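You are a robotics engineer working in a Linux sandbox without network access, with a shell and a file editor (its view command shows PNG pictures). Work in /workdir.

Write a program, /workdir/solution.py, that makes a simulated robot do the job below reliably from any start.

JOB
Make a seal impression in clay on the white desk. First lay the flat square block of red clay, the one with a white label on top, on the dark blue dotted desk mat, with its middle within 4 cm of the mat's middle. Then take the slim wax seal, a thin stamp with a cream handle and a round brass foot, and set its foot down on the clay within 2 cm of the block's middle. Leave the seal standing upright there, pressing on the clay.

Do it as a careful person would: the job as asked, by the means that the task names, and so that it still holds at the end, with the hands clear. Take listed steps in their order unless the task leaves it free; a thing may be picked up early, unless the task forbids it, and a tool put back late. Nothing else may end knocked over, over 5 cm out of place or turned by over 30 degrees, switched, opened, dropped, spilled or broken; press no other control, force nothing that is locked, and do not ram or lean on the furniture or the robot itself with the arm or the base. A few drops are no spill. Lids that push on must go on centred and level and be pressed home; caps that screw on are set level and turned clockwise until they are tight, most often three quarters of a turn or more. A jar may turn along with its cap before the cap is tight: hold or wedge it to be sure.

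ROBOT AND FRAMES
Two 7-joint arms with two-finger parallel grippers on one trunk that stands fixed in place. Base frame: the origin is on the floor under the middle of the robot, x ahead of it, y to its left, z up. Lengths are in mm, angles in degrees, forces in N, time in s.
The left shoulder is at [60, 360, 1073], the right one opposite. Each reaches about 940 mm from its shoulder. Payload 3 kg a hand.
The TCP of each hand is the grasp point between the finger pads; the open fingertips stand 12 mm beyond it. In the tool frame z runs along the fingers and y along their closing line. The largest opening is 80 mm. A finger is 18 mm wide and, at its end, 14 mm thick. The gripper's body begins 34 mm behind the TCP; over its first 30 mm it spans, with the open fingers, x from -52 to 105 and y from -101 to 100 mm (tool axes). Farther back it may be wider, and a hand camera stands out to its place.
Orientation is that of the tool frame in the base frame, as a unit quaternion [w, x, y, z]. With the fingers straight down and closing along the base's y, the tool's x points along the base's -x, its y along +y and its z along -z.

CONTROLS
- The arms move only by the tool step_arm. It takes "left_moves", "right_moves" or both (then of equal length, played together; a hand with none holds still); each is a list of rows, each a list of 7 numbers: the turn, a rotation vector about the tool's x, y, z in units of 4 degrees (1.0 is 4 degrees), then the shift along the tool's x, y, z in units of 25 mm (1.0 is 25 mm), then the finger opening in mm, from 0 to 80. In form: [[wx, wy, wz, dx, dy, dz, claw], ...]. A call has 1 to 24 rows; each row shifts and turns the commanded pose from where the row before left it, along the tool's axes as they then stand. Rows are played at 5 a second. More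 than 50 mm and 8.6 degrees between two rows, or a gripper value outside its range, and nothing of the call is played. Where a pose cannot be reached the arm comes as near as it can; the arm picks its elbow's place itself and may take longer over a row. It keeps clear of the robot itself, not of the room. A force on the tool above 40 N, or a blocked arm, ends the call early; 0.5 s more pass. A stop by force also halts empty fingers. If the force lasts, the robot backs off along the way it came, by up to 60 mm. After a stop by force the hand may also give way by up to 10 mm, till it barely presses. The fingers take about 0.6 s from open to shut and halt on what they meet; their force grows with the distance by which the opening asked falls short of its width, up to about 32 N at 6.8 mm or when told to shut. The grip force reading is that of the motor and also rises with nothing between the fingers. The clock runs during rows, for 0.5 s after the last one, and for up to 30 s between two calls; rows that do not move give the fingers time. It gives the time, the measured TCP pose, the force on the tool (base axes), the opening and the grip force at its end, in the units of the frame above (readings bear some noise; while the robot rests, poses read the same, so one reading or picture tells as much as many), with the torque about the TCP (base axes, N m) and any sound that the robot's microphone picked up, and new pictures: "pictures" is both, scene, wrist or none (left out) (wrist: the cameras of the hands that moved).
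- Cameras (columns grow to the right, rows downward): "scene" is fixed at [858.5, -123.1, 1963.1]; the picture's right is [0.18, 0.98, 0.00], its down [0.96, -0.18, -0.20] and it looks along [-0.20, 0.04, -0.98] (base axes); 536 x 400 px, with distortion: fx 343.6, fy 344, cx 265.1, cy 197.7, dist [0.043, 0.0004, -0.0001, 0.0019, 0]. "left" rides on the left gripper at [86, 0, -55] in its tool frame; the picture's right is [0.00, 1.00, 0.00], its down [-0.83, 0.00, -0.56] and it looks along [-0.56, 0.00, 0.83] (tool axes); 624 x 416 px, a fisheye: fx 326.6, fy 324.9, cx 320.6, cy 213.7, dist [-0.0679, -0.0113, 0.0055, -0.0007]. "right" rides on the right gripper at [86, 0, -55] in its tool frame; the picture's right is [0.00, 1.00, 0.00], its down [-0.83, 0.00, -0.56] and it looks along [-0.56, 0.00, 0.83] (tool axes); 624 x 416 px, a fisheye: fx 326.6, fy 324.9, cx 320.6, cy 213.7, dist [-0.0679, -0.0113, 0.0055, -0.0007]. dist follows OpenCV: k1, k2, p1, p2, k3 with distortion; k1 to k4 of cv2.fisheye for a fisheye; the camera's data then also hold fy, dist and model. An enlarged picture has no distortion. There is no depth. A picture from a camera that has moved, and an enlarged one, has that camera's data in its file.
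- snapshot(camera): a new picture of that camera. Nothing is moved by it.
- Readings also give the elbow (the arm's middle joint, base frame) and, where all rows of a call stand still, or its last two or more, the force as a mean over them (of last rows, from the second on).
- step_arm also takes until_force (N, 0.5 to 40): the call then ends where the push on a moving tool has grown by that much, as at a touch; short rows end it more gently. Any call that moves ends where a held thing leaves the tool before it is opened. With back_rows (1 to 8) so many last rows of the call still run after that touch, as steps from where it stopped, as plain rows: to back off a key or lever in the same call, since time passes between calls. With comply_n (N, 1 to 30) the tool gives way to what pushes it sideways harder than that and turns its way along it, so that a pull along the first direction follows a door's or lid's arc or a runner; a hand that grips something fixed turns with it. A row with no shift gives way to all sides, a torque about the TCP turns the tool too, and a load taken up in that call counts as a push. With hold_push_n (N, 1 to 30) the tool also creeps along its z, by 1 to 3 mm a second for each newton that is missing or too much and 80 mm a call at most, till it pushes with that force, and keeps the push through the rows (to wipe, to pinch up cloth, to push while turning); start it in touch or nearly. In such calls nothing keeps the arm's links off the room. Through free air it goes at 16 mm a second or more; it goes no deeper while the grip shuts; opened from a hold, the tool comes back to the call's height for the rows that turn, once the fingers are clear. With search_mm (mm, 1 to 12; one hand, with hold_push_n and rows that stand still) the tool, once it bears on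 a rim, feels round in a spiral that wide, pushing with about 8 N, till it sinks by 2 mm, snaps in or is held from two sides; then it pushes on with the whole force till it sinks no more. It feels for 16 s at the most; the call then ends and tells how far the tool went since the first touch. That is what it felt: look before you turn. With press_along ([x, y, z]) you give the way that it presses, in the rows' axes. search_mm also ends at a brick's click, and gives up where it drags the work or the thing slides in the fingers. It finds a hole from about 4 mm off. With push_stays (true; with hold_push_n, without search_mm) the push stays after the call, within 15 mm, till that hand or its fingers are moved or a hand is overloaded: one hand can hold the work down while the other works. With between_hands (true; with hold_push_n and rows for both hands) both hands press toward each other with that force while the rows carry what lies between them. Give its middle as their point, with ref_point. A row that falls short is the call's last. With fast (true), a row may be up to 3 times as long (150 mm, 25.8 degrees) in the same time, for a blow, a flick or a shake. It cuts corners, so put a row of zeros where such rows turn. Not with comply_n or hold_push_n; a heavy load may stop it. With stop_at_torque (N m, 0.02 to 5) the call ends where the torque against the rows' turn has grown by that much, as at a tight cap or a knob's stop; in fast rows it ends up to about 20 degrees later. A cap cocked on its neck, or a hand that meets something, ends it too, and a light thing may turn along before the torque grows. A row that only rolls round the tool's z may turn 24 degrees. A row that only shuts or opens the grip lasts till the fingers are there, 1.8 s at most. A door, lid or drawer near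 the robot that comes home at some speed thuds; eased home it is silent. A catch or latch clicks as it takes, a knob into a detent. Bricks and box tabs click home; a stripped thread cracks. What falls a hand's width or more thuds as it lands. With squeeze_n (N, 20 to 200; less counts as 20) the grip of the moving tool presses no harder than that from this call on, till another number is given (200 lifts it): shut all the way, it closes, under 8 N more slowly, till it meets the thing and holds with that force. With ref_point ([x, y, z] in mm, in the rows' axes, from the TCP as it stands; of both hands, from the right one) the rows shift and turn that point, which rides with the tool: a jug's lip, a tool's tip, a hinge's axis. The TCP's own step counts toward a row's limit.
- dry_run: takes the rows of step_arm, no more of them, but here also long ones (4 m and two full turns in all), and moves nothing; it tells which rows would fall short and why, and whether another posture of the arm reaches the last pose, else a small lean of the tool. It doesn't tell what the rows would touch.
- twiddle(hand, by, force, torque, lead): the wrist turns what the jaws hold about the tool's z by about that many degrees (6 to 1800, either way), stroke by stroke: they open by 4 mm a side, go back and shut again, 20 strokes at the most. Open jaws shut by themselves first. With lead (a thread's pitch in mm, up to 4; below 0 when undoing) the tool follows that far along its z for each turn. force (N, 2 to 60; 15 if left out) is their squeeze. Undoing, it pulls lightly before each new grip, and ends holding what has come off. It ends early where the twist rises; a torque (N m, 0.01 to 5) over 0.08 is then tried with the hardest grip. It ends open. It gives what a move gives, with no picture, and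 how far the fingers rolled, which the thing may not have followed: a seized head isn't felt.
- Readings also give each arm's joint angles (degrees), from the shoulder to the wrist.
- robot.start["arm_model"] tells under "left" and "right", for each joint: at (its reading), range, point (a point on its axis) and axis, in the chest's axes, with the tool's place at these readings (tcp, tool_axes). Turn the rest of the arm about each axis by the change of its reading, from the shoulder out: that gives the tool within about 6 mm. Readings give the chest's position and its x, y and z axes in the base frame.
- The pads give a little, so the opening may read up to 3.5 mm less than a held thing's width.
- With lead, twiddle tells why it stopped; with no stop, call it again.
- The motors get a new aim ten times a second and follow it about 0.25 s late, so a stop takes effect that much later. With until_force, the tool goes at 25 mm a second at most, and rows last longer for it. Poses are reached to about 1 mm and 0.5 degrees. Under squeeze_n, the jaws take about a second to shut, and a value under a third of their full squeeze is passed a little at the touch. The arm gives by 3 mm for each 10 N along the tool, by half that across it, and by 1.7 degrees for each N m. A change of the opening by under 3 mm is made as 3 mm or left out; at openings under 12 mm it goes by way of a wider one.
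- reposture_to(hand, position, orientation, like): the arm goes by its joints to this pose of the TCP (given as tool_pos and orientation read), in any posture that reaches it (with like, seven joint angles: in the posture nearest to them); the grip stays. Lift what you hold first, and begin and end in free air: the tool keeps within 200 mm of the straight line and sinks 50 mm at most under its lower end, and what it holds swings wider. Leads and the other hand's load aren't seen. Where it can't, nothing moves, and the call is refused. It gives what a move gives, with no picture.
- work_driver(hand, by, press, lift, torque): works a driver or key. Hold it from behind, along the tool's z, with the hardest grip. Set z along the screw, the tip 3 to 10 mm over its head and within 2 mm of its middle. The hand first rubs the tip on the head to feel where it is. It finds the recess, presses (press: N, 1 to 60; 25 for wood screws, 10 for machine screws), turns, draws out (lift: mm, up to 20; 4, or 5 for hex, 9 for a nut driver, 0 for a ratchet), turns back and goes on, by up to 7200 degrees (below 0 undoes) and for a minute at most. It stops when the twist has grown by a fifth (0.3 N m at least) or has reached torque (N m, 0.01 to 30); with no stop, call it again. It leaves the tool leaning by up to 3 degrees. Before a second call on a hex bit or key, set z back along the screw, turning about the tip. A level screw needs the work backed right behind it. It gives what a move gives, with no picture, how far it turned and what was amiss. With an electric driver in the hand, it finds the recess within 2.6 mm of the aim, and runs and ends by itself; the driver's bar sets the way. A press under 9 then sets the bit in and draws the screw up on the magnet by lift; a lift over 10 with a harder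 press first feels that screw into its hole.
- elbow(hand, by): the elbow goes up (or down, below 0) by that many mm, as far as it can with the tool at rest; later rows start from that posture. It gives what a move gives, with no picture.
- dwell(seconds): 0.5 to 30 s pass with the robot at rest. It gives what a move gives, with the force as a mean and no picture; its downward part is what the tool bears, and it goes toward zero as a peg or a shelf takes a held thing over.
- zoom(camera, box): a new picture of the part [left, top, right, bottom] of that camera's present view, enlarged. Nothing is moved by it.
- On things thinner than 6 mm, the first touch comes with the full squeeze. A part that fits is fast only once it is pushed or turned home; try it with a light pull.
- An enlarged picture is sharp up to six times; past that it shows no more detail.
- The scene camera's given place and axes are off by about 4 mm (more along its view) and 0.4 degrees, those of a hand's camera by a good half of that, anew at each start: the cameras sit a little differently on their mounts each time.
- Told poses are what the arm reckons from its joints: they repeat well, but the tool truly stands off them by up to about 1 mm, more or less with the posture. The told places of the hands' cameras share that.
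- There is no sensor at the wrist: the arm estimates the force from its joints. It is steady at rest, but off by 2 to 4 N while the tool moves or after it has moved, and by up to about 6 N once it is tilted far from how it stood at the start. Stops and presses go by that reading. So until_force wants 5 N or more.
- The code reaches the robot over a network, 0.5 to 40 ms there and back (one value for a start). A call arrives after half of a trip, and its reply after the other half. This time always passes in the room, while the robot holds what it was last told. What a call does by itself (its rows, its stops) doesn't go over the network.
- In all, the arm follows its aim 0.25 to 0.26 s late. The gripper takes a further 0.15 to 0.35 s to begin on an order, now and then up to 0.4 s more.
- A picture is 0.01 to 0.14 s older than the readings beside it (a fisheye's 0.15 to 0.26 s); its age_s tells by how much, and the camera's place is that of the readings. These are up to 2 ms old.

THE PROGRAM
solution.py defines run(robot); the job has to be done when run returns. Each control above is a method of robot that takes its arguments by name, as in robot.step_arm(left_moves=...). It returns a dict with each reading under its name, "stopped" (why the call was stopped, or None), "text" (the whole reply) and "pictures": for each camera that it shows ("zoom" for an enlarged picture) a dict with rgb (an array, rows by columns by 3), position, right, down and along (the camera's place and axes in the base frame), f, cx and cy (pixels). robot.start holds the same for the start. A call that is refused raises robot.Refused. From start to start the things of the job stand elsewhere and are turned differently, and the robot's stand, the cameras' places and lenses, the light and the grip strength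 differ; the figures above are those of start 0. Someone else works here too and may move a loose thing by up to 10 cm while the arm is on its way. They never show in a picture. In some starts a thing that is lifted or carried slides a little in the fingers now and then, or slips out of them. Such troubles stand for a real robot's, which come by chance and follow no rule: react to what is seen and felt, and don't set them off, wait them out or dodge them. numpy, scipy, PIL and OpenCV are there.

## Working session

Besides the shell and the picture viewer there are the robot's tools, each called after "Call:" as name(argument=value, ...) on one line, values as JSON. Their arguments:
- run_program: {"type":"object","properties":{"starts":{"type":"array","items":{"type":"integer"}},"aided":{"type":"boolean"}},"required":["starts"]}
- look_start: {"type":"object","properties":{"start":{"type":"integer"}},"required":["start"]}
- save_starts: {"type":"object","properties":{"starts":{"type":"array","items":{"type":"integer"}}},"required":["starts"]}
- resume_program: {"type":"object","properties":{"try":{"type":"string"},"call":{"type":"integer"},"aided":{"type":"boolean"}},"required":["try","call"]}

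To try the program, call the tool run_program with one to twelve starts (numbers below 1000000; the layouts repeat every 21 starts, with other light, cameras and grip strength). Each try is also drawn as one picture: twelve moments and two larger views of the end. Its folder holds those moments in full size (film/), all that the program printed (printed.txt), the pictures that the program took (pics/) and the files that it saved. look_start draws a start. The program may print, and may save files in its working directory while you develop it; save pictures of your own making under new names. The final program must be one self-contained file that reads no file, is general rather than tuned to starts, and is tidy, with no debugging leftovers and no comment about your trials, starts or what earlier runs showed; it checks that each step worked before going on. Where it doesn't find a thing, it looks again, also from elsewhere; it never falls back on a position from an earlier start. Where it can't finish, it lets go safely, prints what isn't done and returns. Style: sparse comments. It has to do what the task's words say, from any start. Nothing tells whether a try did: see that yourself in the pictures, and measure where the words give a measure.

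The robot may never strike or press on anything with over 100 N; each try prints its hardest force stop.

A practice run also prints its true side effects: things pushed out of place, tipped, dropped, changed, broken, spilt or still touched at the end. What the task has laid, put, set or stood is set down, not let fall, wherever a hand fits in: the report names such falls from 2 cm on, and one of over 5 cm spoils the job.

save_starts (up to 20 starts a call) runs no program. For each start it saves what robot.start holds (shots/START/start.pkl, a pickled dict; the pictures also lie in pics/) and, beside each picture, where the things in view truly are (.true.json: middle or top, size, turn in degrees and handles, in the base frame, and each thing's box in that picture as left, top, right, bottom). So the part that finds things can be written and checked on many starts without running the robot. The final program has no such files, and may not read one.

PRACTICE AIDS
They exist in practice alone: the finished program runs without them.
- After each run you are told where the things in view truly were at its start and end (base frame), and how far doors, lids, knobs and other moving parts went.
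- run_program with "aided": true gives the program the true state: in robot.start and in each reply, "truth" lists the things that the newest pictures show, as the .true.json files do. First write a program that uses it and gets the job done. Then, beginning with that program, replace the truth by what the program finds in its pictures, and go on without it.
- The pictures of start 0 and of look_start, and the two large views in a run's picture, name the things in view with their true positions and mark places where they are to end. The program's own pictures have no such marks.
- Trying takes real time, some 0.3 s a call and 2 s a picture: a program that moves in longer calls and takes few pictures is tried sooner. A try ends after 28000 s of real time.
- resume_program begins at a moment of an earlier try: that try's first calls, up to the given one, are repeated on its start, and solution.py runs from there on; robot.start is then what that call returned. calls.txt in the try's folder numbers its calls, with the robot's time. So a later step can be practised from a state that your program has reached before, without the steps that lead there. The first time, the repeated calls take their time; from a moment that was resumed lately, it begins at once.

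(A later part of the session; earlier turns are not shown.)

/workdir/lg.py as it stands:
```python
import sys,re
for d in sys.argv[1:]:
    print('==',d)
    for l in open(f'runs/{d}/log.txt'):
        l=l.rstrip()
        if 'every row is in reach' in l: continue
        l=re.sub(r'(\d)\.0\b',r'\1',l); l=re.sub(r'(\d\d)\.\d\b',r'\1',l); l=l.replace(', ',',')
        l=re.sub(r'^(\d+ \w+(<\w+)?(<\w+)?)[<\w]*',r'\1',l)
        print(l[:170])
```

```bash
cd /workdir; ls; python lg.py 037_start505 | head -150
```

```text
aided1.py
amb.png
brief.py
build.sh
dev_fault.py
dev_log.py
dev_reach.py
dev_survey.py
dev_wrist.py
fk.py
geo.py
handview.py
lg.py
mk.sh
mont.py
moves.py
pics
plot.py
prog.py
reach.py
runs
shots
solution.py
src
start0
summ.py
sweep.py
t_amb.py
t_bad.py
t_bad2.py
t_c2.py
t_c3.py
t_c4.py
t_clay.py
t_cls.py
t_cover.py
t_dist.py
t_far.py
t_fp.py
t_fp2.py
t_keep.py
t_lie.py
t_m2.py
t_mat.py
t_prof.py
t_room.py
t_scene.py
t_seal.py
t_show.py
t_stereo.py
t_wb.py
t_z.py
tile.py
v028.py
v034.py
view
== 037_start505
1 move<travel<withdraw 2.4 r H1151 [459,-380,989] [180,-0.1,0] F [-0.2,-1.7,0.8] w 80  clay[917,-340,758]y90.0t0 wax [816,348,790]y-174.0t0
2 move<prepare 7.7 r H1151 [460,-379,990] [347,-0.1,-0.1] F [-0.1,-1.4,-0.9] w 80  clay[917,-340,758]y90.0t0 wax [816,348,790]y-174.0t0
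3 move<prepare 8.7 r H1151 [460,-379,989] [1.4,-0.1,-0.2] F [0.9,-3.1,1.4] w 80  clay[917,-340,758]y90.0t0 wax [816,348,790]y-174.0t0
4 grip<prepare 10 r H1151 [460,-379,989] [1.4,-0.1,-0.2] F [0.9,-3.2,1.4] w 0  clay[917,-340,758]y90.0t0 wax [816,348,790]y-174.0t0
5 move<prepare 14 r H860 [854,-341,769] [0.9,29,0.5] F [-1,0.9,2.7] w 0  clay[917,-340,758]y90.0t0 wax [816,348,790]y-174.0t0
6 move<prepare 18 r H808 [945,-338,772] [1.5,45,-0.3] F [-1.1,1.3,1.7] w 0  clay[984,-338,758]y91.0t0 wax [816,348,790]y-174.0t0
7 move<prepare 19 r H867 [894,-341,832] [1.5,46,-0.3] F [0.5,-1.1,3.2] w 0  clay[984,-338,758]y91.0t0 wax [816,348,790]y-174.0t0
8 grip<prepare 21 r H867 [894,-340,832] [1.5,46,-0.3] F [0.8,-1.2,2.9] w 79  clay[984,-338,758]y91.0t0 wax [816,348,790]y-174.0t0
PRINT fault injected
9 move<travel<withdraw 23 l H1151 [459,380,989] [179,-0,0] F [1,0.7,0.8] w 80  clay[984,-338,758]y91.0t0 wax [816,348,790]y-174.0t0
10 move<withdraw 25 r H909 [894,-340,875] [1.5,46,-0.3] F [0.3,0.9,-0.1] w 79  clay[984,-338,758]y91.0t0 wax [816,348,790]y-174.0t0
11 move<travel<withdraw 29 r H1150 [460,-380,988] [0,-0.1,0.1] F [0.8,-0.9,-0.7] w 79  clay[984,-338,758]y91.0t0 wax [816,348,790]y-174.0t0
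12 locate_mat snapshot clay[984,-338,758]y91.0t0 wax [816,348,790]y-174.0t0
    find_mat [[688,-77,750],0] 0.3
    find_clay [[986,-340,750],1.3] 0.6
13 move<survey<lay_clay 30 r H1150 [460,-380,988] [1.5,0.1,-0.1] F [1.2,0,-1.2] w 79  clay[984,-338,758]y91.0t0 wax [816,348,790]y-174.0t0
14 move<survey<lay_clay 35 r H962 [781,-345,1019] [1,66,0.2] F [-0.3,1.6,3] w 79  clay[984,-338,758]y91.0t0 wax [816,348,790]y-174.0t0
15 look<survey<lay_clay 36 r H963 [780,-345,1020] [1.1,66,0.3] F [1.2,0.7,0.9] w 79  clay[984,-338,758]y91.0t0 wax [816,348,790]y-174.0t0
16 move<survey<lay_clay 37 r H965 [780,-294,1020] [1.7,67,-0.7] F [1.5,0.7,2.9] w 79  clay[984,-338,758]y91.0t0 wax [816,348,790]y-174.0t0
17 look<survey<lay_clay 38 r H966 [780,-294,1020] [1.7,67,-0.7] F [1.6,0.4,3] w 79  clay[984,-338,758]y91.0t0 wax [816,348,790]y-174.0t0
18 move<survey<lay_clay 39 r H944 [740,-295,989] [0.7,67,0.3] F [1.1,0,2.7] w 79  clay[984,-338,758]y91.0t0 wax [816,348,790]y-174.0t0
19 look<survey<lay_clay 40 r H943 [740,-295,989] [0.7,66,0.3] F [0.9,-0.1,2.4] w 79  clay[984,-338,758]y91.0t0 wax [816,348,790]y-174.0t0
20 move<survey<lay_clay 41 r H942 [741,-344,990] [1.1,66,0.3] F [0.2,0,3.7] w 79  clay[984,-338,758]y91.0t0 wax [816,348,790]y-174.0t0
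21 look<survey<lay_clay 42 r H942 [741,-345,990] [0.7,66,0.3] F [-0.9,-0.7,3.9] w 79  clay[984,-338,758]y91.0t0 wax [816,348,790]y-174.0t0
    find_clay [[986,-335,750],0.7] 0.1
    choose 693 False 0
    choose 1540 ([948,-294,780,385,48,0],[886,-268,780,385,32,0],42) 8.6
23 move<travel<close_in 54 r H899 [893,-298,880] [25,48,0] F [-0.1,0.6,2.6] w 79  clay[984,-338,758]y91.0t0 wax [816,348,790]y-174.0t0
24 look<close_in<lay_clay 55 r H898 [893,-298,881] [25,48,-0.1] F [0.1,-0.1,3.4] w 79  clay[984,-338,758]y91.0t0 wax [816,348,790]y-174.0t0
    find_clay [[983,-334,750],1.5] 0
    choose 693 False 0
25 reaches<choose<choose right hand would fall short: row 3 (row 3: joint 2,7 at its end (1 is at the shoulder); short by 40 mm and 0 degrees; another posture of the arm 
    choose 1540 ([945,-376,787,337,48,-12],[885,-354,790,337,32,-12],23) 1.3
27 move<travel<close_in 58 r H905 [890,-375,888] [337,48,-11] F [0.9,0.6,1.9] w 79  clay[984,-338,758]y91.0t0 wax [816,348,790]y-174.0t0
28 move<close_in<lay_clay 59 r H835 [936,-375,825] [337,47,-12] F [1.1,0.4,2.9] w 79  clay[984,-338,758]y91.0t0 wax [816,348,790]y-174.0t0
29 look<close_in<lay_clay 60 r H835 [936,-375,825] [337,47,-12] F [1.2,0.3,3.2] w 79  clay[984,-338,758]y91.0t0 wax [816,348,790]y-174.0t0
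    find_clay [[985,-338,750],1.2] 0.1
30 move<slide<lay_clay 62 r H799 [947,-381,799] [337,48,-11] F [-0.6,1.2,2.5] w 79  clay[984,-338,758]y91.0t0 wax [816,348,790]y-174.0t0
31 move<feel<slide 63 r H790 [945,-379,791] [337,48,-11] F [0.9,0.2,2.6] w 79  clay[984,-338,758]y91.0t0 wax [816,348,790]y-174.0t0
PRINT Setback: the fingertip didn't come down on the clay
32 move<withdraw 64 r H835 [945,-380,833] [337,48,-11] F [-0.7,-1,0.7] w 79  clay[984,-338,758]y91.0t0 wax [816,348,790]y-174.0t0
33 move<travel<withdraw 69 r H1152 [460,-381,990] [337,0.1,-0.1] F [0.4,-1.3,-0.1] w 79  clay[984,-338,758]y91.0t0 wax [816,348,790]y-174.0t0
34 locate_mat snapshot clay[984,-338,758]y91.0t0 wax [816,348,790]y-174.0t0
    find_mat [[687,-72,750],0] 0.2
    find_clay [[986,-335,750],1.2] 0.3
    choose 693 False 0
    choose 1540 ([948,-294,780,385,48,0],[886,-268,780,385,32,0],42) 1.2
36 move<travel<close_in 74 r H897 [892,-297,879] [25,47,0.4] F [0.1,1.2,2.1] w 79  clay[984,-338,758]y91.0t0 wax [816,348,790]y-174.0t0
37 look<close_in<lay_clay 75 r H897 [892,-297,879] [25,47,0.2] F [0,1.2,2.1] w 79  clay[984,-338,758]y91.0t0 wax [816,348,790]y-174.0t0
    find_clay [[983,-334,750],1.4] 0
    choose 693 False 0
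38 reaches<choose<choose right hand would fall short: row 3 (row 3: joint 1,2 at its end (1 is at the shoulder); short by 3 mm and 0 degrees; another posture of the arm r
39 reaches<choose<choose right hand would fall short: row 3 (row 3: joint 2,7 at its end (1 is at the shoulder); short by 40 mm and 0 degrees; another posture of the arm 
    choose 1540 ([943,-293,781,385,40,0],[879,-268,780,385,32,0],47) 1.4
41 move<travel<close_in 77 r H929 [888,-296,880] [25,40,-0.1] F [-0.8,0,1.8] w 79  clay[984,-338,758]y91.0t0 wax [816,348,790]y-174.0t0
42 move<close_in<lay_clay 79 r H876 [933,-293,819] [25,39,0.1] F [-1.6,0.5,2.9] w 79  clay[984,-338,758]y91.0t0 wax [816,348,790]y-174.0t0
43 look<close_in<lay_clay 80 r H876 [933,-293,819] [25,39,0.2] F [-1,0.8,3.5] w 79  clay[984,-338,758]y91.0t0 wax [816,348,790]y-174.0t0
    find_clay [[984,-334,750],1.3] 0.1
44 move<slide<lay_clay 81 r H852 [943,-293,793] [25,40,0.3] F [-1.4,-0.6,1.8] w 79  clay[984,-338,758]y91.0t0 wax [816,348,790]y-174.0t0
45 move<feel<slide 83 r H839 [943,-291,780] [25,40,-0.1] F [-0.1,1.9,2.6] w 79 stopped in row 4 (right hand): the force on the tool changed by as muc clay[985,-336,758]y9
46 move<feel<slide 84 r H838 [943,-292,780] [25,40,-0.2] F [1,3,4.9] w 79  clay[984,-337,758]y91.0t0 wax [816,348,790]y-174.0t0
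PRINT Setback: the fingertip didn't come down on the clay
47 move<withdraw 85 r H877 [942,-292,819] [25,40,-0.3] F [-0.7,3,1.2] w 79  clay[984,-337,758]y91.0t0 wax [816,348,790]y-174.0t0
48 move<travel<withdraw 90 r H1152 [460,-379,991] [0.2,0.1,0.1] F [-0.1,-0.3,-0.5] w 79  clay[984,-337,758]y91.0t0 wax [816,348,790]y-174.0t0
49 locate_mat snapshot clay[984,-337,758]y91.0t0 wax [816,348,790]y-174.0t0
    find_mat [[688,-72,750],0] 0.2
    find_clay [[986,-334,750],1.5] 0.3
    choose 693 False 0
50 reaches<choose<choose right hand would fall short: row 5 (row 5: joint 2,7 at its end (1 is at the shoulder); short by 9 mm and 0 degrees; another posture of the arm r
    choose 1540 ([955,-285,787,361,48,12],[895,-261,790,361,32,12],35) 2.1
52 move<travel<close_in 95 r H882 [900,-292,886] [1.5,47,11] F [-1.8,-1.4,3.3] w 79  clay[984,-337,758]y91.0t0 wax [816,348,790]y-174.0t0
53 look<close_in<lay_clay 96 r H881 [900,-292,886] [1.5,47,11] F [-1.6,-1.3,3.2] w 79  clay[984,-337,758]y91.0t0 wax [816,348,790]y-174.0t0
    find_clay [[984,-333,750],1.5] 0
    choose 693 False 0
54 reaches<choose<choose right hand would fall short: row 3 (row 3: joint 2,7 at its end (1 is at the shoulder); short by 9 mm and 0 degrees; another posture of the arm r
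55 reaches<choose<choose right hand would fall short: row 3 (row 3: joint 1,2 at its end (1 is at the shoulder); short by 7 mm and 0 degrees; another posture of the arm r
    choose 1540 ([956,-383,787,361,48,-12],[896,-359,790,361,32,-12],19) 1.7
57 move<travel<close_in 99 r H884 [901,-383,887] [1.8,48,-11] F [-0.4,-0.3,4.3] w 79  clay[984,-337,758]y91.0t0 wax [816,348,790]y-174.0t0
58 move<close_in<lay_clay 100 r H816 [945,-383,826] [1.1,48,-11] F [0.4,-0.2,2.9] w 79  clay[984,-337,758]y91.0t0 wax [816,348,790]y-174.0t0
59 look<close_in<lay_clay 101 r H815 [945,-383,825] [1.3,48,-11] F [0.8,0.3,2.4] w 79  clay[984,-337,758]y91.0t0 wax [816,348,790]y-174.0t0
    find_clay [[985,-336,750],0.4] 0.1
60 move<slide<lay_clay 102 r H788 [956,-387,800] [1.3,47,-11] F [1.8,-0.1,3.4] w 79  clay[984,-337,758]y91.0t0 wax [816,348,790]y-174.0t0
61 move<feel<slide 104 r H773 [955,-386,787] [1.3,48,-11] F [0.2,-0.4,5.3] w 79  clay[984,-337,758]y91.0t0 wax [816,348,790]y-174.0t0
PRINT Setback: the fingertip didn't come down on the clay
62 move<withdraw 105 r H816 [955,-386,827] [1.3,47,-11] F [1.2,0.8,-0.8] w 79  clay[984,-337,758]y91.0t0 wax [816,348,790]y-174.0t0
63 move<travel<withdraw 110 r H1153 [460,-381,991] [0.3,-0.2,-0.2] F [0.1,0.4,0.5] w 79  clay[984,-337,758]y91.0t0 wax [816,348,790]y-174.0t0
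64 locate_mat snapshot clay[984,-337,758]y91.0t0 wax [816,348,790]y-174.0t0
    find_mat [[689,-71,750],0] 0.2
    find_clay [[986,-334,750],1.5] 0.4
    choose 693 False 0
65 reaches<choose<choose right hand would fall short: row 5 (row 5: joint 2,7 at its end (1 is at the shoulder); short by 9 mm and 0 degrees; another posture of the arm r
    choose 1540 ([955,-285,787,361,48,12],[891,-285,790,361,32,12],36) 2
67 move<travel<close_in 115 r H881 [900,-290,888] [1.7,48,11] F [-0.2,1.8,3.6] w 79  clay[984,-337,758]y91.0t0 wax [816,348,790]y-174.0t0
68 look<close_in<lay_clay 116 r H881 [899,-290,889] [1.6,48,12] F [-0.4,1.4,3.8] w 79  clay[984,-337,758]y91.0t0 wax [816,348,790]y-174.0t0
    find_clay [[984,-334,750],1.1] 0
    choose 693 False 0
69 reaches<choose<choose right hand would fall short: row 3 (row 3: joint 2,7 at its end (1 is at the shoulder); short by 7 mm and 0 degrees; another posture of the arm r
70 reaches<choose<choose right hand would fall short: row 3 (row 3: joint 1,2 at its end (1 is at the shoulder); short by 6 mm and 0 degrees; another posture of the arm r
    choose 1540 ([944,-289,786,373,56,12],[885,-264,789,373,38,12],31) 1.6
72 move<travel<close_in 119 r H868 [889,-294,886] [13,55,12] F [-0.2,0.3,2.6] w 79  clay[984,-337,758]y91.0t0 wax [816,348,790]y-174.0t0
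73 move<close_in<lay_clay 120 r H822 [934,-290,824] [14,55,11] F [0.1,2.7,3.6] w 79  clay[984,-337,758]y91.0t0 wax [816,348,790]y-174.0t0
74 look<close_in<lay_clay 121 r H822 [935,-290,824] [13,55,11] F [-0.2,2.8,3.5] w 79  clay[984,-337,758]y91.0t0 wax [816,348,790]y-174.0t0
    find_clay [[984,-333,750],1] 0.1
75 move<slide<lay_clay 122 r H802 [944,-288,797] [13,56,12] F [-0.5,1.5,3.4] w 79  clay[984,-337,758]y91.0t0 wax [816,348,790]y-174.0t0
76 move<feel<slide 124 r H794 [944,-289,785] [14,55,11] F [-1.6,-0.5,4.9] w 80 stopped in row 4 (right hand): the force on the tool changed by as muc clay[984,-337,758]y9
77 move<feel<slide 125 r H793 [943,-288,785] [14,55,11] F [-1.9,-0.9,8.6] w 79  clay[983,-337,758]y91.0t0 wax [816,348,790]y-174.0t0
PRINT Setback: the fingertip didn't come down on the clay
78 move<withdraw 126 r H829 [943,-289,825] [13,55,12] F [1,0.5,3.4] w 79  clay[983,-337,758]y91.0t0 wax [816,348,790]y-174.0t0
79 move<travel<withdraw 131 r H1150 [460,-379,989] [0.3,0.2,-0] F [1.6,-1.9,0.8] w 79  clay[983,-337,758]y91.0t0 wax [816,348,790]y-174.0t0
80 locate_mat snapshot clay[983,-337,758]y91.0t0 wax [816,348,790]y-174.0t0
    find_mat [[688,-72,750],0] 0.2
    find_clay [[984,-333,750],0.9] 0.3
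    choose 693 False 0
    choose 1540 ([928,-368,787,325,48,-12],[868,-348,790,325,32,-12],9.1) 1.5
82 move<travel<close_in 136 r H917 [872,-370,886] [325,47,-12] F [2.1,-0.7,1.9] w 79  clay[983,-337,758]y91.0t0 wax [816,348,790]y-174.0t0
83 look<close_in<lay_clay 137 r H916 [872,-370,886] [325,47,-12] F [2.1,-0.7,1.9] w 79  clay[983,-337,758]y91.0t0 wax [816,348,790]y-174.0t0
    find_clay [[984,-337,750],0.5] 0
    choose 693 False 0
84 reaches<choose<choose right hand would fall short: row 3 (row 3: joint 1,2 at its end (1 is at the shoulder); short by 4 mm and 0 degrees; another posture of the arm r
    choose 1540 ([930,-370,786,325,56,-12],[869,-350,789,325,38,-12],8) 1.8
86 move<travel<close_in 139 r H895 [876,-369,886] [325,56,-12] F [0.7,0.6,0.7] w 79  clay[983,-337,758]y91.0t0 wax [816,348,790]y-174.0t0
87 move<close_in<lay_clay 141 r H822 [919,-369,824] [325,55,-11] F [-0.4,0.7,2.2] w 79  clay[983,-337,758]y91.0t0 wax [816,348,790]y-174.0t0
88 look<close_in<lay_clay 142 r H823 [919,-369,824] [325,55,-11] F [-0.6,-0.5,2.2] w 79  clay[983,-337,758]y91.0t0 wax [816,348,790]y-174.0t0
    find_clay [[985,-337,750],1.2] 0
89 move<slide<lay_clay 143 r H786 [930,-371,798] [325,56,-12] F [1.9,-0.5,2.7] w 79  clay[983,-337,758]y91.0t0 wax [816,348,790]y-174.0t0
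90 move<feel<slide 145 r H771 [930,-370,785] [325,56,-11] F [2.1,1.4,3.1] w 79 stopped in row 4 (right hand): the force on the tool changed by as muc clay[983,-337,758]y9
91 move<feel<slide 146 r H770 [930,-370,785] [324,56,-11] F [0.3,0.3,6.2] w 79  clay[983,-337,758]y91.0t0 wax [816,348,790]y-174.0t0
PRINT Setback: the fingertip didn't come down on the clay
92 move<withdraw 147 r H813 [929,-371,824] [325,56,-12] F [-0.4,0.3,2.2] w 79  clay[983,-336,758]y91.0t0 wax [816,348,790]y-174.0t0
93 move<travel<withdraw 151 r H1153 [460,-382,991] [325,-0.3,0] F [0.3,-0.5,-2.6] w 79  clay[983,-336,758]y91.0t0 wax [816,348,790]y-174.0t0
94 locate_mat snapshot clay[983,-336,758]y91.0t0 wax [816,348,790]y-174.0t0
    find_mat [[689,-72,750],0] 0.2
    find_clay [[984,-333,750],1] 0.3
    choose 693 False 0
    choose 1540 False 0.2
    choose 1540 False 0.3
    choose 1540 False 0.3
    choose 1540 False 0.2
    choose 1540 False 0.3
    choose 1540 False 0.3
    choose 1540 False 0.2
    choose 1540 False 0.2
PRINT Setback: the hand can't get at the clay
95 locate_mat snapshot clay[983,-336,758]y91.0t0 wax [816,348,790]y-174.0t0
    find_mat [[688,-72,750],0] 0.2
    find_clay [[984,-333,750],0.9] 0.3
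96 move<survey<lay_clay 157 r H1153 [461,-382,991] [1.8,-0,-0.1] F [-0.2,-1.2,0] w 79  clay[983,-336,758]y91.0t0 wax [816,348,790]y-174.0t0
97 move<survey<lay_clay 159 r H940 [779,-339,1020] [1.1,66,0.7] F [-0.4,1.9,3.5] w 79  clay[983,-336,758]y91.0t0 wax [816,348,790]y-174.0t0
98 look<survey<lay_clay 160 r H940 [779,-339,1020] [1.1,66,0.7] F [-0.4,2,3.4] w 79  clay[983,-336,758]y91.0t0 wax [816,348,790]y-174.0t0
```

```bash
cd /workdir; cat src/p1_head.py src/p2*.py | head -400; wc -l src/*
```

```text
"""Lay the clay block on the middle of the desk mat, then stand the wax seal on the clay.

Lengths are in mm and angles in degrees, in the base frame. A hand pose is [x, y, z, yaw, lean, roll]:
yaw is the bearing of the hand's camera side and lean raises that side, so that the fingers point
forward along the bearing.
"""
from collections import namedtuple
from heapq import heappop, heappush
from itertools import chain, islice, product

import cv2
import numpy as np
from scipy import ndimage, optimize
from scipy.spatial import cKDTree
from scipy.spatial.transform import Rotation

DESK = 750.0
MAT_SIZE, MAT_THICK = np.array([294.0, 584.0]), 3.0
CLAY_SIDE, CLAY_THICK = 56.0, 16.0
FOOT_RADIUS, FOOT_THICK = 12.0, 8.0
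HANDLE = np.array([[23, 6.5], [40, 6.2], [66, 11.0], [76, 9.0]])  # height, radius
KNOB, WAIST = 64.0, 36.0  # from the foot to the handle's thickest and thinnest part
OPEN, SQUEEZE = 80.0, 30
CLAY_LIFT, SEAL_LIFT = 18, 27  # room to slide in the fingers, but not to fall far
UP = np.array([0.0, 0.0, 1.0])

Slab = namedtuple("Slab", "middle yaw")  # middle of the underside


class Seal(namedtuple("Seal", "foot axis")):
    """The middle of the foot's face and the way from there to the handle."""

    @property
    def upright(self):
        return self.axis[2] > 0.9

    @property
    def knob(self):
        return self.foot + KNOB * self.axis


class Setback(Exception):
    """A step went wrong; the job is taken up again from a fresh look."""


class Stuck(Setback):
    """An arm didn't get where it was sent."""


def unit(v):
    return v / np.maximum(np.linalg.norm(v, axis=-1, keepdims=True), 1e-9)


def heading(degrees):
    a = np.radians(degrees)
    return np.stack([np.cos(a), np.sin(a), np.zeros_like(a)], -1)


def bearing(v):
    return np.degrees(np.arctan2(v[..., 1], v[..., 0]))


def wrap(angle, period=360):
    return (angle + period / 2) % period - period / 2


def apart(a, b):
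    return np.linalg.norm((np.asarray(a) - b)[..., :2], axis=-1)


def ramp(x, low, high):
    return np.clip((x - low) / (high - low), 0, 1)


def grid(*axes):
    return np.array(list(product(*axes)), float)


def over_mat(mat, points, margin=0.0):
    d = points - mat.middle
    return ((np.abs(d @ heading(mat.yaw)) < MAT_SIZE[0] / 2 + margin)
            & (np.abs(d @ heading(mat.yaw + 90)) < MAT_SIZE[1] / 2 + margin))


def lengthwise(mat):
    return heading(wrap(mat.yaw, 180) + 90)


def level_at(mat, point):
    return DESK + MAT_THICK * over_mat(mat, point)


# ---------------------------------------------------------------- pictures

class View:
    """A white-balanced picture and its camera."""

    def __init__(self, rgb, position, axes, focal, centre, dist=None, fisheye=False):
        self.rgb, self.position, self.axes = rgb, position, axes
        self.focal, self.centre, self.dist, self.fisheye = focal, centre, dist, fisheye

    @classmethod
    def of(cls, picture):
        rgb = picture["rgb"].astype(np.float32)
        pixels = rgb[::3, ::3].reshape(-1, 3)
        pale = pixels[pixels.min(1) >= 0.68 * pixels.max(1)]
        if len(pale) > 100:
            white = np.median(pale[pale.sum(1) >= np.percentile(pale.sum(1), 90)], 0)
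            rgb *= 200 / np.maximum(white, 40)
        axes = np.array([picture[k] for k in ("right", "down", "along")], float)
        focal = np.array([picture["f"], picture.get("fy", picture["f"])])
        return cls(rgb, np.array(picture["position"], float), axes, focal,
                   np.array([picture["cx"], picture["cy"]]), picture.get("dist"),
                   picture.get("model") == "fisheye")

    def project(self, points):
        x, y, z = np.moveaxis((points - self.position) @ self.axes.T, -1, 0)
        k = self.dist
        if self.fisheye:
            r = np.maximum(np.hypot(x, y), 1e-9)
            t = np.minimum(np.arctan2(r, z), 1.4)
            scale = t * np.polyval([k[3], k[2], k[1], k[0], 1], t * t) / r
            a, b = x * scale, y * scale
        else:
            a, b = x / np.maximum(z, 1e-6), y / np.maximum(z, 1e-6)
            if k is not None:
                r2 = a * a + b * b
                g = np.polyval([k[4], k[1], k[0], 1], r2)
                a, b = (a * g + 2 * k[2] * a * b + k[3] * (r2 + 2 * a * a),
                        b * g + 2 * k[3] * a * b + k[2] * (r2 + 2 * b * b))
        return np.stack([a, b], -1) * self.focal + self.centre

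    def rays(self, pixels):
        flat = (np.asarray(pixels, float) - self.centre) / self.focal
        if self.dist is not None:
            undistort = cv2.fisheye.undistortPoints if self.fisheye else cv2.undistortPoints
            flat = undistort(flat.reshape(-1, 1, 2), np.eye(3), np.array(self.dist, float)).reshape(flat.shape)
        return flat @ self.axes[:2] + self.axes[2]

    def on_level(self, pixels, z):
        rays = self.rays(pixels)
        return self.position + rays * ((z - self.position[2]) / np.minimum(rays[..., 2], -1e-6))[..., None]

    def sample(self, points, image=None):
        """The image at a 2-D array of points in space; zero outside the picture."""
        at = self.project(points).astype(np.float32)
        return cv2.remap(self.rgb if image is None else image, at, None, cv2.INTER_LINEAR)

    def mm_per_pixel(self, point):
        return np.linalg.norm(point - self.position) / self.focal[0]

    def facing(self, point, focal, size):
        """The same picture as a plain pinhole camera turned toward the point would take it."""
        along = unit(point - self.position)
        down = unit(np.cross(along, self.axes[0]))
        out = View(None, self.position, np.array([np.cross(down, along), down, along]),
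                   np.array([focal, focal]), (np.array(size) - 1) / 2)
        out.rgb = self.sample(self.position + 100 * out.rays(pixel_grid(size)))
        return out


def pixel_grid(size):
    return np.stack(np.meshgrid(np.arange(size[0]), np.arange(size[1])), -1)


def disc(diameter):
    n = int(diameter) // 2 * 2 + 1
    return cv2.getStructuringElement(cv2.MORPH_ELLIPSE, (n, n))


def is_red(rgb):
    r, g, b = np.moveaxis(rgb, -1, 0)
    return (r - np.maximum(g, b) > 0.45 * r + 5) & (g - b < 0.13 * r)


def is_blue(rgb):
    return rgb[..., 2] > 1.08 * rgb[..., :2].max(-1)


def is_white(rgb):
    return (rgb.min(-1) > 0.6 * rgb.max(-1)) & (rgb.max(-1) > 70)


def brassiness(rgb):
    r, g, b = np.moveaxis(rgb, -1, 0)
    return (ramp((g - b) / (r + 15), 0.2, 0.36) * (r > 0.97 * g)).astype(np.float32)


def blobs(view, mask, z):
    """Place on the level z and visible area (mm2) of each patch of the mask."""
    _, _, stats, middles = cv2.connectedComponentsWithStats(mask.astype(np.uint8))
    for area, middle in zip(stats[1:, cv2.CC_STAT_AREA], middles[1:]):
        if area >= 4:
            place = view.on_level(middle, z)
            yield place, area * view.mm_per_pixel(place) ** 2


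def on_desk(place):
    return 350 < place[0] < 1150 and abs(place[1]) < 900


def climb(score, tries, steps):
    """Best score and parameters, searched from the tries on in ever finer steps."""
    for scale in (1, 0.5, 0.25, 0.125, 0):
        scores = score(tries)
        order = np.argsort(-scores)[:6]
        best = scores[order[0]], tries[order[0]]
        tries = (tries[order, None] + scale * grid(*[(-s, 0, s) for s in steps])).reshape(-1, len(steps))
    return best


def find_mat(view):
    """The mat, as the rectangle that its dots fill, or None if a part of it is hidden."""
    step, size = 2.0, (900, 450)
    above = View(None, np.array([700, 0, DESK + MAT_THICK + 1000]), np.array([[0, -1, 0], [-1, 0, 0], -UP]),
                 np.full(2, 1000 / step), np.array(size) / 2)
    shade = view.sample(above.on_level(pixel_grid(size), DESK + MAT_THICK)).min(-1)
    shade = cv2.GaussianBlur(shade, (0, 0), 2 / step)
    ground = cv2.morphologyEx(shade, cv2.MORPH_OPEN, disc(20 / step))
    bright = cv2.dilate(shade, disc(14 / step)) - ground
    spots = (shade - ground > 0.5 * bright) & (bright > 0.22 * ground + 10)
    _, _, stats, middles = cv2.connectedComponentsWithStats(np.uint8(spots))
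    extents = stats[:, 2:4] * step
    dots = above.on_level(middles[(extents.min(1) >= 6) & (extents.max(1) <= 20)], DESK + MAT_THICK)
    if len(dots) < 120:
        return None

    def depths(p):
        """How far each dot is inside each of the four sides."""
        axes = np.stack([heading(p[:, 2]), heading(p[:, 2] + 90)], -1)
        local = (dots - p[:, None] * [1, 1, 0]) @ axes
        return np.tile(MAT_SIZE / 2, 2) + np.concatenate([local, -local], -1)

    x, y, _ = np.median(dots, 0)
    shifts = np.arange(-90, 91, 18.0)
    _, best = climb(lambda p: np.sqrt(ramp(depths(p).min(-1), -4, 26)).sum(1),
                    grid(x + shifts, y + shifts, np.arange(-90, 90, 5.0)), (10, 10, 2.5))
    inside = depths(best[None])[0]
    inside = inside[inside.min(1) > 0]
    if len(inside) < 120 or (inside < 30).sum(0).min() < 5:
        return None
    return Slab(np.array([*best[:2], DESK]), best[2])


def clay_corners(middle, yaw):
    half, bevel = CLAY_SIDE / 2, 2.0
    local = np.concatenate([grid((-a, a), (-b, b), (1.0, CLAY_THICK - 1.0))
                            for a, b in ((half, half - bevel), (half - bevel, half))])
    return middle + local @ np.array([heading(yaw), heading(yaw + 90), UP])


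def fit_clay(view, seed, level):
    """Match the block's outline to the red patch at the seed; returns (misfit in mm, block)."""
    step = 0.6
    local = view.facing(seed, np.linalg.norm(seed - view.position) / step, (260, 260))
    red = cv2.morphologyEx(is_red(local.rgb).astype(np.uint8), cv2.MORPH_OPEN, disc(3))
    _, labels = cv2.connectedComponents(cv2.dilate(red, disc(30 / step)))
    rows, columns = np.nonzero(red)
    if len(rows) < 600:
        return np.inf, None
    nearest = np.argmin(np.hypot(rows - 130, columns - 130))
    mine = labels[rows, columns] == labels[rows[nearest], columns[nearest]]
    hull = cv2.convexHull(np.stack([columns[mine], rows[mine]], -1).astype(np.int32))[:, 0]
    inside = cv2.fillConvexPoly(np.zeros_like(red), hull, 1) > 0
    if not (0.35 < red[inside].mean() < 0.93 and is_white(local.rgb)[inside].mean() > 0.08):
        return np.inf, None
    ways = heading(np.arange(0, 360, 10.0))[:, :2].T
    seen = (hull @ ways).max(0)

    def block(p):
        return Slab(np.array([p[0], p[1], level]), wrap(p[2], 90))

    def misfit(p):
        outline = (local.project(clay_corners(*block(p))) @ ways).max(0)
        return np.r_[(outline - seen) * step + p[3], p[3]]

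    start = local.on_level((hull.min(0) + hull.max(0)) / 2, level + CLAY_THICK / 2)
    fit = min((optimize.least_squares(misfit, [*start[:2], yaw, 0], loss="cauchy")
               for yaw in (0, 30, 60)), key=lambda f: f.cost)
    shown = np.sort(fit.fun)[:-9]  # one corner may be hidden
    return np.abs(shown).mean() + max(fit.x[3] - 1.5, 0), block(fit.x)


def find_clay(view, mat, near=None):
    patches = [p for p, area in blobs(view, is_red(view.rgb), DESK + CLAY_THICK)
               if 120 < area < 6000 and on_desk(p) and (near is None or apart(p, near) < 170)]
    fits = [fit_clay(view, p, level_at(mat, p)) for p in patches]
    misfit, clay = min(fits, key=lambda f: f[0], default=(np.inf, None))
    if clay is None or misfit > 0.7 + 0.2 * view.mm_per_pixel(clay.middle):
        return None
    return clay


def seal_scores(view, feet, axes):
    """How well the handle's outline and the brass foot of each supposed seal show in the view."""
    feet, axes = feet[:, None], axes[:, None]
    sight = unit(feet + FOOT_THICK * axes - view.position)
    slant = (axes * sight).sum(-1, keepdims=True)
    side = unit(np.cross(axes, sight))
    front, onward = unit(slant * axes - sight), unit(axes - slant * sight)
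    gap = max(1.2, 1.5 * view.mm_per_pixel(feet[0, 0]))

    heights = np.arange(26.0, 75.0, 4.0)[:, None]
    radii, stations = np.interp(heights, *HANDLE.T), feet + heights * axes
    turn = np.radians(np.arange(-60, 61, 30))[:, None]
    dome = np.sin(turn) * side + np.cos(turn) * onward
    outline = np.concatenate([stations + radii * side, stations - radii * side, feet + 69 * axes + 11 * dome], 1)
    outward = np.concatenate([side + 0 * stations, -side + 0 * stations, dome], 1)
    inner, outer = (view.sample(outline + s * gap * outward) for s in (-1, 1))
    step = (inner - outer) / (inner + outer + 30).mean(-1, keepdims=True)
    contrast = np.abs(step.mean(-1)) + 2 * np.abs(step[..., 0] - step[..., 2])
    pale = ramp(inner.min(-1) / (inner.max(-1) + 1), 0.45, 0.65) * (inner[..., 2] < 1.15 * inner[..., 0])
    edges = (pale * contrast / (contrast + 0.06)).mean(1)

    # The foot's side mirrors what it stands on, so its face counts for more.
    turn = np.radians(np.arange(15, 360, 30))[:, None]
    ring, near = np.sin(turn) * side + np.cos(turn) * front, np.cos(turn) > 0
    face = np.where(slant < 0, FOOT_THICK, 0)
    rim = np.where(near, FOOT_THICK - face, face) * axes + FOOT_RADIUS * ring
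    normal = unit(ring - sight * (ring * sight).sum(-1, keepdims=True))
    within = np.concatenate([face * axes + r * ring for r in (FOOT_RADIUS - gap, 7)]
                            + [FOOT_THICK / 2 * axes + FOOT_RADIUS * ring[:, near[:, 0]], [[12], [18]] * axes], 1)
    beyond = np.concatenate([rim + d * normal for d in (gap, 2 * gap + 1.5)], 1)
    to_handle = within[:, :, None] - (stations - feet)[:, None, ::2]
    off_sight = np.linalg.norm(np.cross(to_handle, sight[:, None]), axis=-1)
    shown = (off_sight > radii[::2, 0]).all(-1) | (slant[..., 0] > -0.8)
    weights = shown * np.r_[np.ones(24), np.full(6, 0.7), 1, 1] + 1e-3
    brass = brassiness(view.rgb)
    return (edges + np.average(view.sample(feet + within, brass), 1, weights)
            - view.sample(feet + beyond, brass).mean(1))


def fit_seal(view, build, tries, steps):
    """Search the parameters that build() turns into feet and axes; returns (score, seal)."""
    score, best = climb(lambda p: seal_scores(view, *build(p)), tries, steps)
    feet, axes = build(best[None])
    return score, Seal(feet[0], axes[0])


def fit_standing(view, foot):
    shifts = np.arange(-10, 11, 2.0)
    return fit_seal(view, lambda p: (foot + np.pad(p, ((0, 0), (0, 1))), UP + 0 * p[:, :1]),
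                    grid(shifts, shifts), (1, 1))


def fit_lying(view, spot, slope):
    def build(p):
        axes = unit(heading(p[:, 2]) - slope * UP)
        return spot + p * [1, 1, 0] - 6 * axes, axes

    shifts = np.arange(-7.5, 8, 2.5)
    return fit_seal(view, build, grid(shifts, shifts, np.arange(0, 360, 4.0)), (1.2, 1.2, 2))


def find_seal(view, mat, clay, last=None):
    """The seal, standing or lying, on the desk, the mat or the clay; in doubt, as it was last seen."""
    fits, likely = [], UP if last is None else last.axis
    for spot, area in blobs(view, brassiness(view.rgb) > 0.6, DESK + FOOT_THICK):
        if not (60 < area < 1300 and over_mat(mat, spot, 300)) or (last is not None and apart(spot, last.foot) > 170):
            continue
        around = view.sample(spot + np.array([22, 30])[:, None, None] * heading(np.arange(0, 360, 10.0)))
        if (is_white(around) | is_red(around) | is_blue(around) & over_mat(mat, spot, 40)).mean() < 0.5:
            continue
        pixel, level, top = view.project(spot), level_at(mat, spot), clay.middle[2] + CLAY_THICK
        offset = apart(view.on_level(pixel, top + FOOT_THICK), clay.middle)
        for z in [top] * int(offset < 42) + [level] * int(offset > 20):
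            fits += [fit_standing(view, view.on_level(pixel, z + FOOT_THICK) - FOOT_THICK * UP),
                     fit_lying(view, view.on_level(pixel, z + FOOT_RADIUS), (z - level) / KNOB)]
    score, best = max(fits, key=lambda f: f[0], default=(0, None))
    if best is None or score < (0.85 if best.axis @ likely > 0.9 else 0.95):
        return None

    def bonus(seal):
        """Seen aslant, a standing seal has much the outline of one that lies pointing away."""
        sight = unit(best.knob - view.position)
        alike = np.linalg.norm(np.cross(seal.knob - view.position, sight)) < 22
        return (seal.axis @ likely > 0.9) * (0.5 if alike else 0.15)

    return max(fits, key=lambda f: f[0] + bonus(f[1]))[1]


def find_held_seal(view, grip, level):
    """The seal hanging from the grip with its foot at this level."""
    def build(p):
        feet = np.c_[grip[:2] + p, np.full(len(p), level)]
        return feet, unit(grip - feet)

    shifts = np.arange(-39, 40, 3.0)
    score, seal = fit_seal(view, build, grid(shifts, shifts), (1.5, 1.5))
    return seal if score > 0.7 else None
   92 src/p1_head.py
  298 src/p2_vision.py
  155 src/p3_arm.py
   85 src/p4_room.py
  110 src/p5_plans.py
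  384 src/p6_job.py
 1124 total
```

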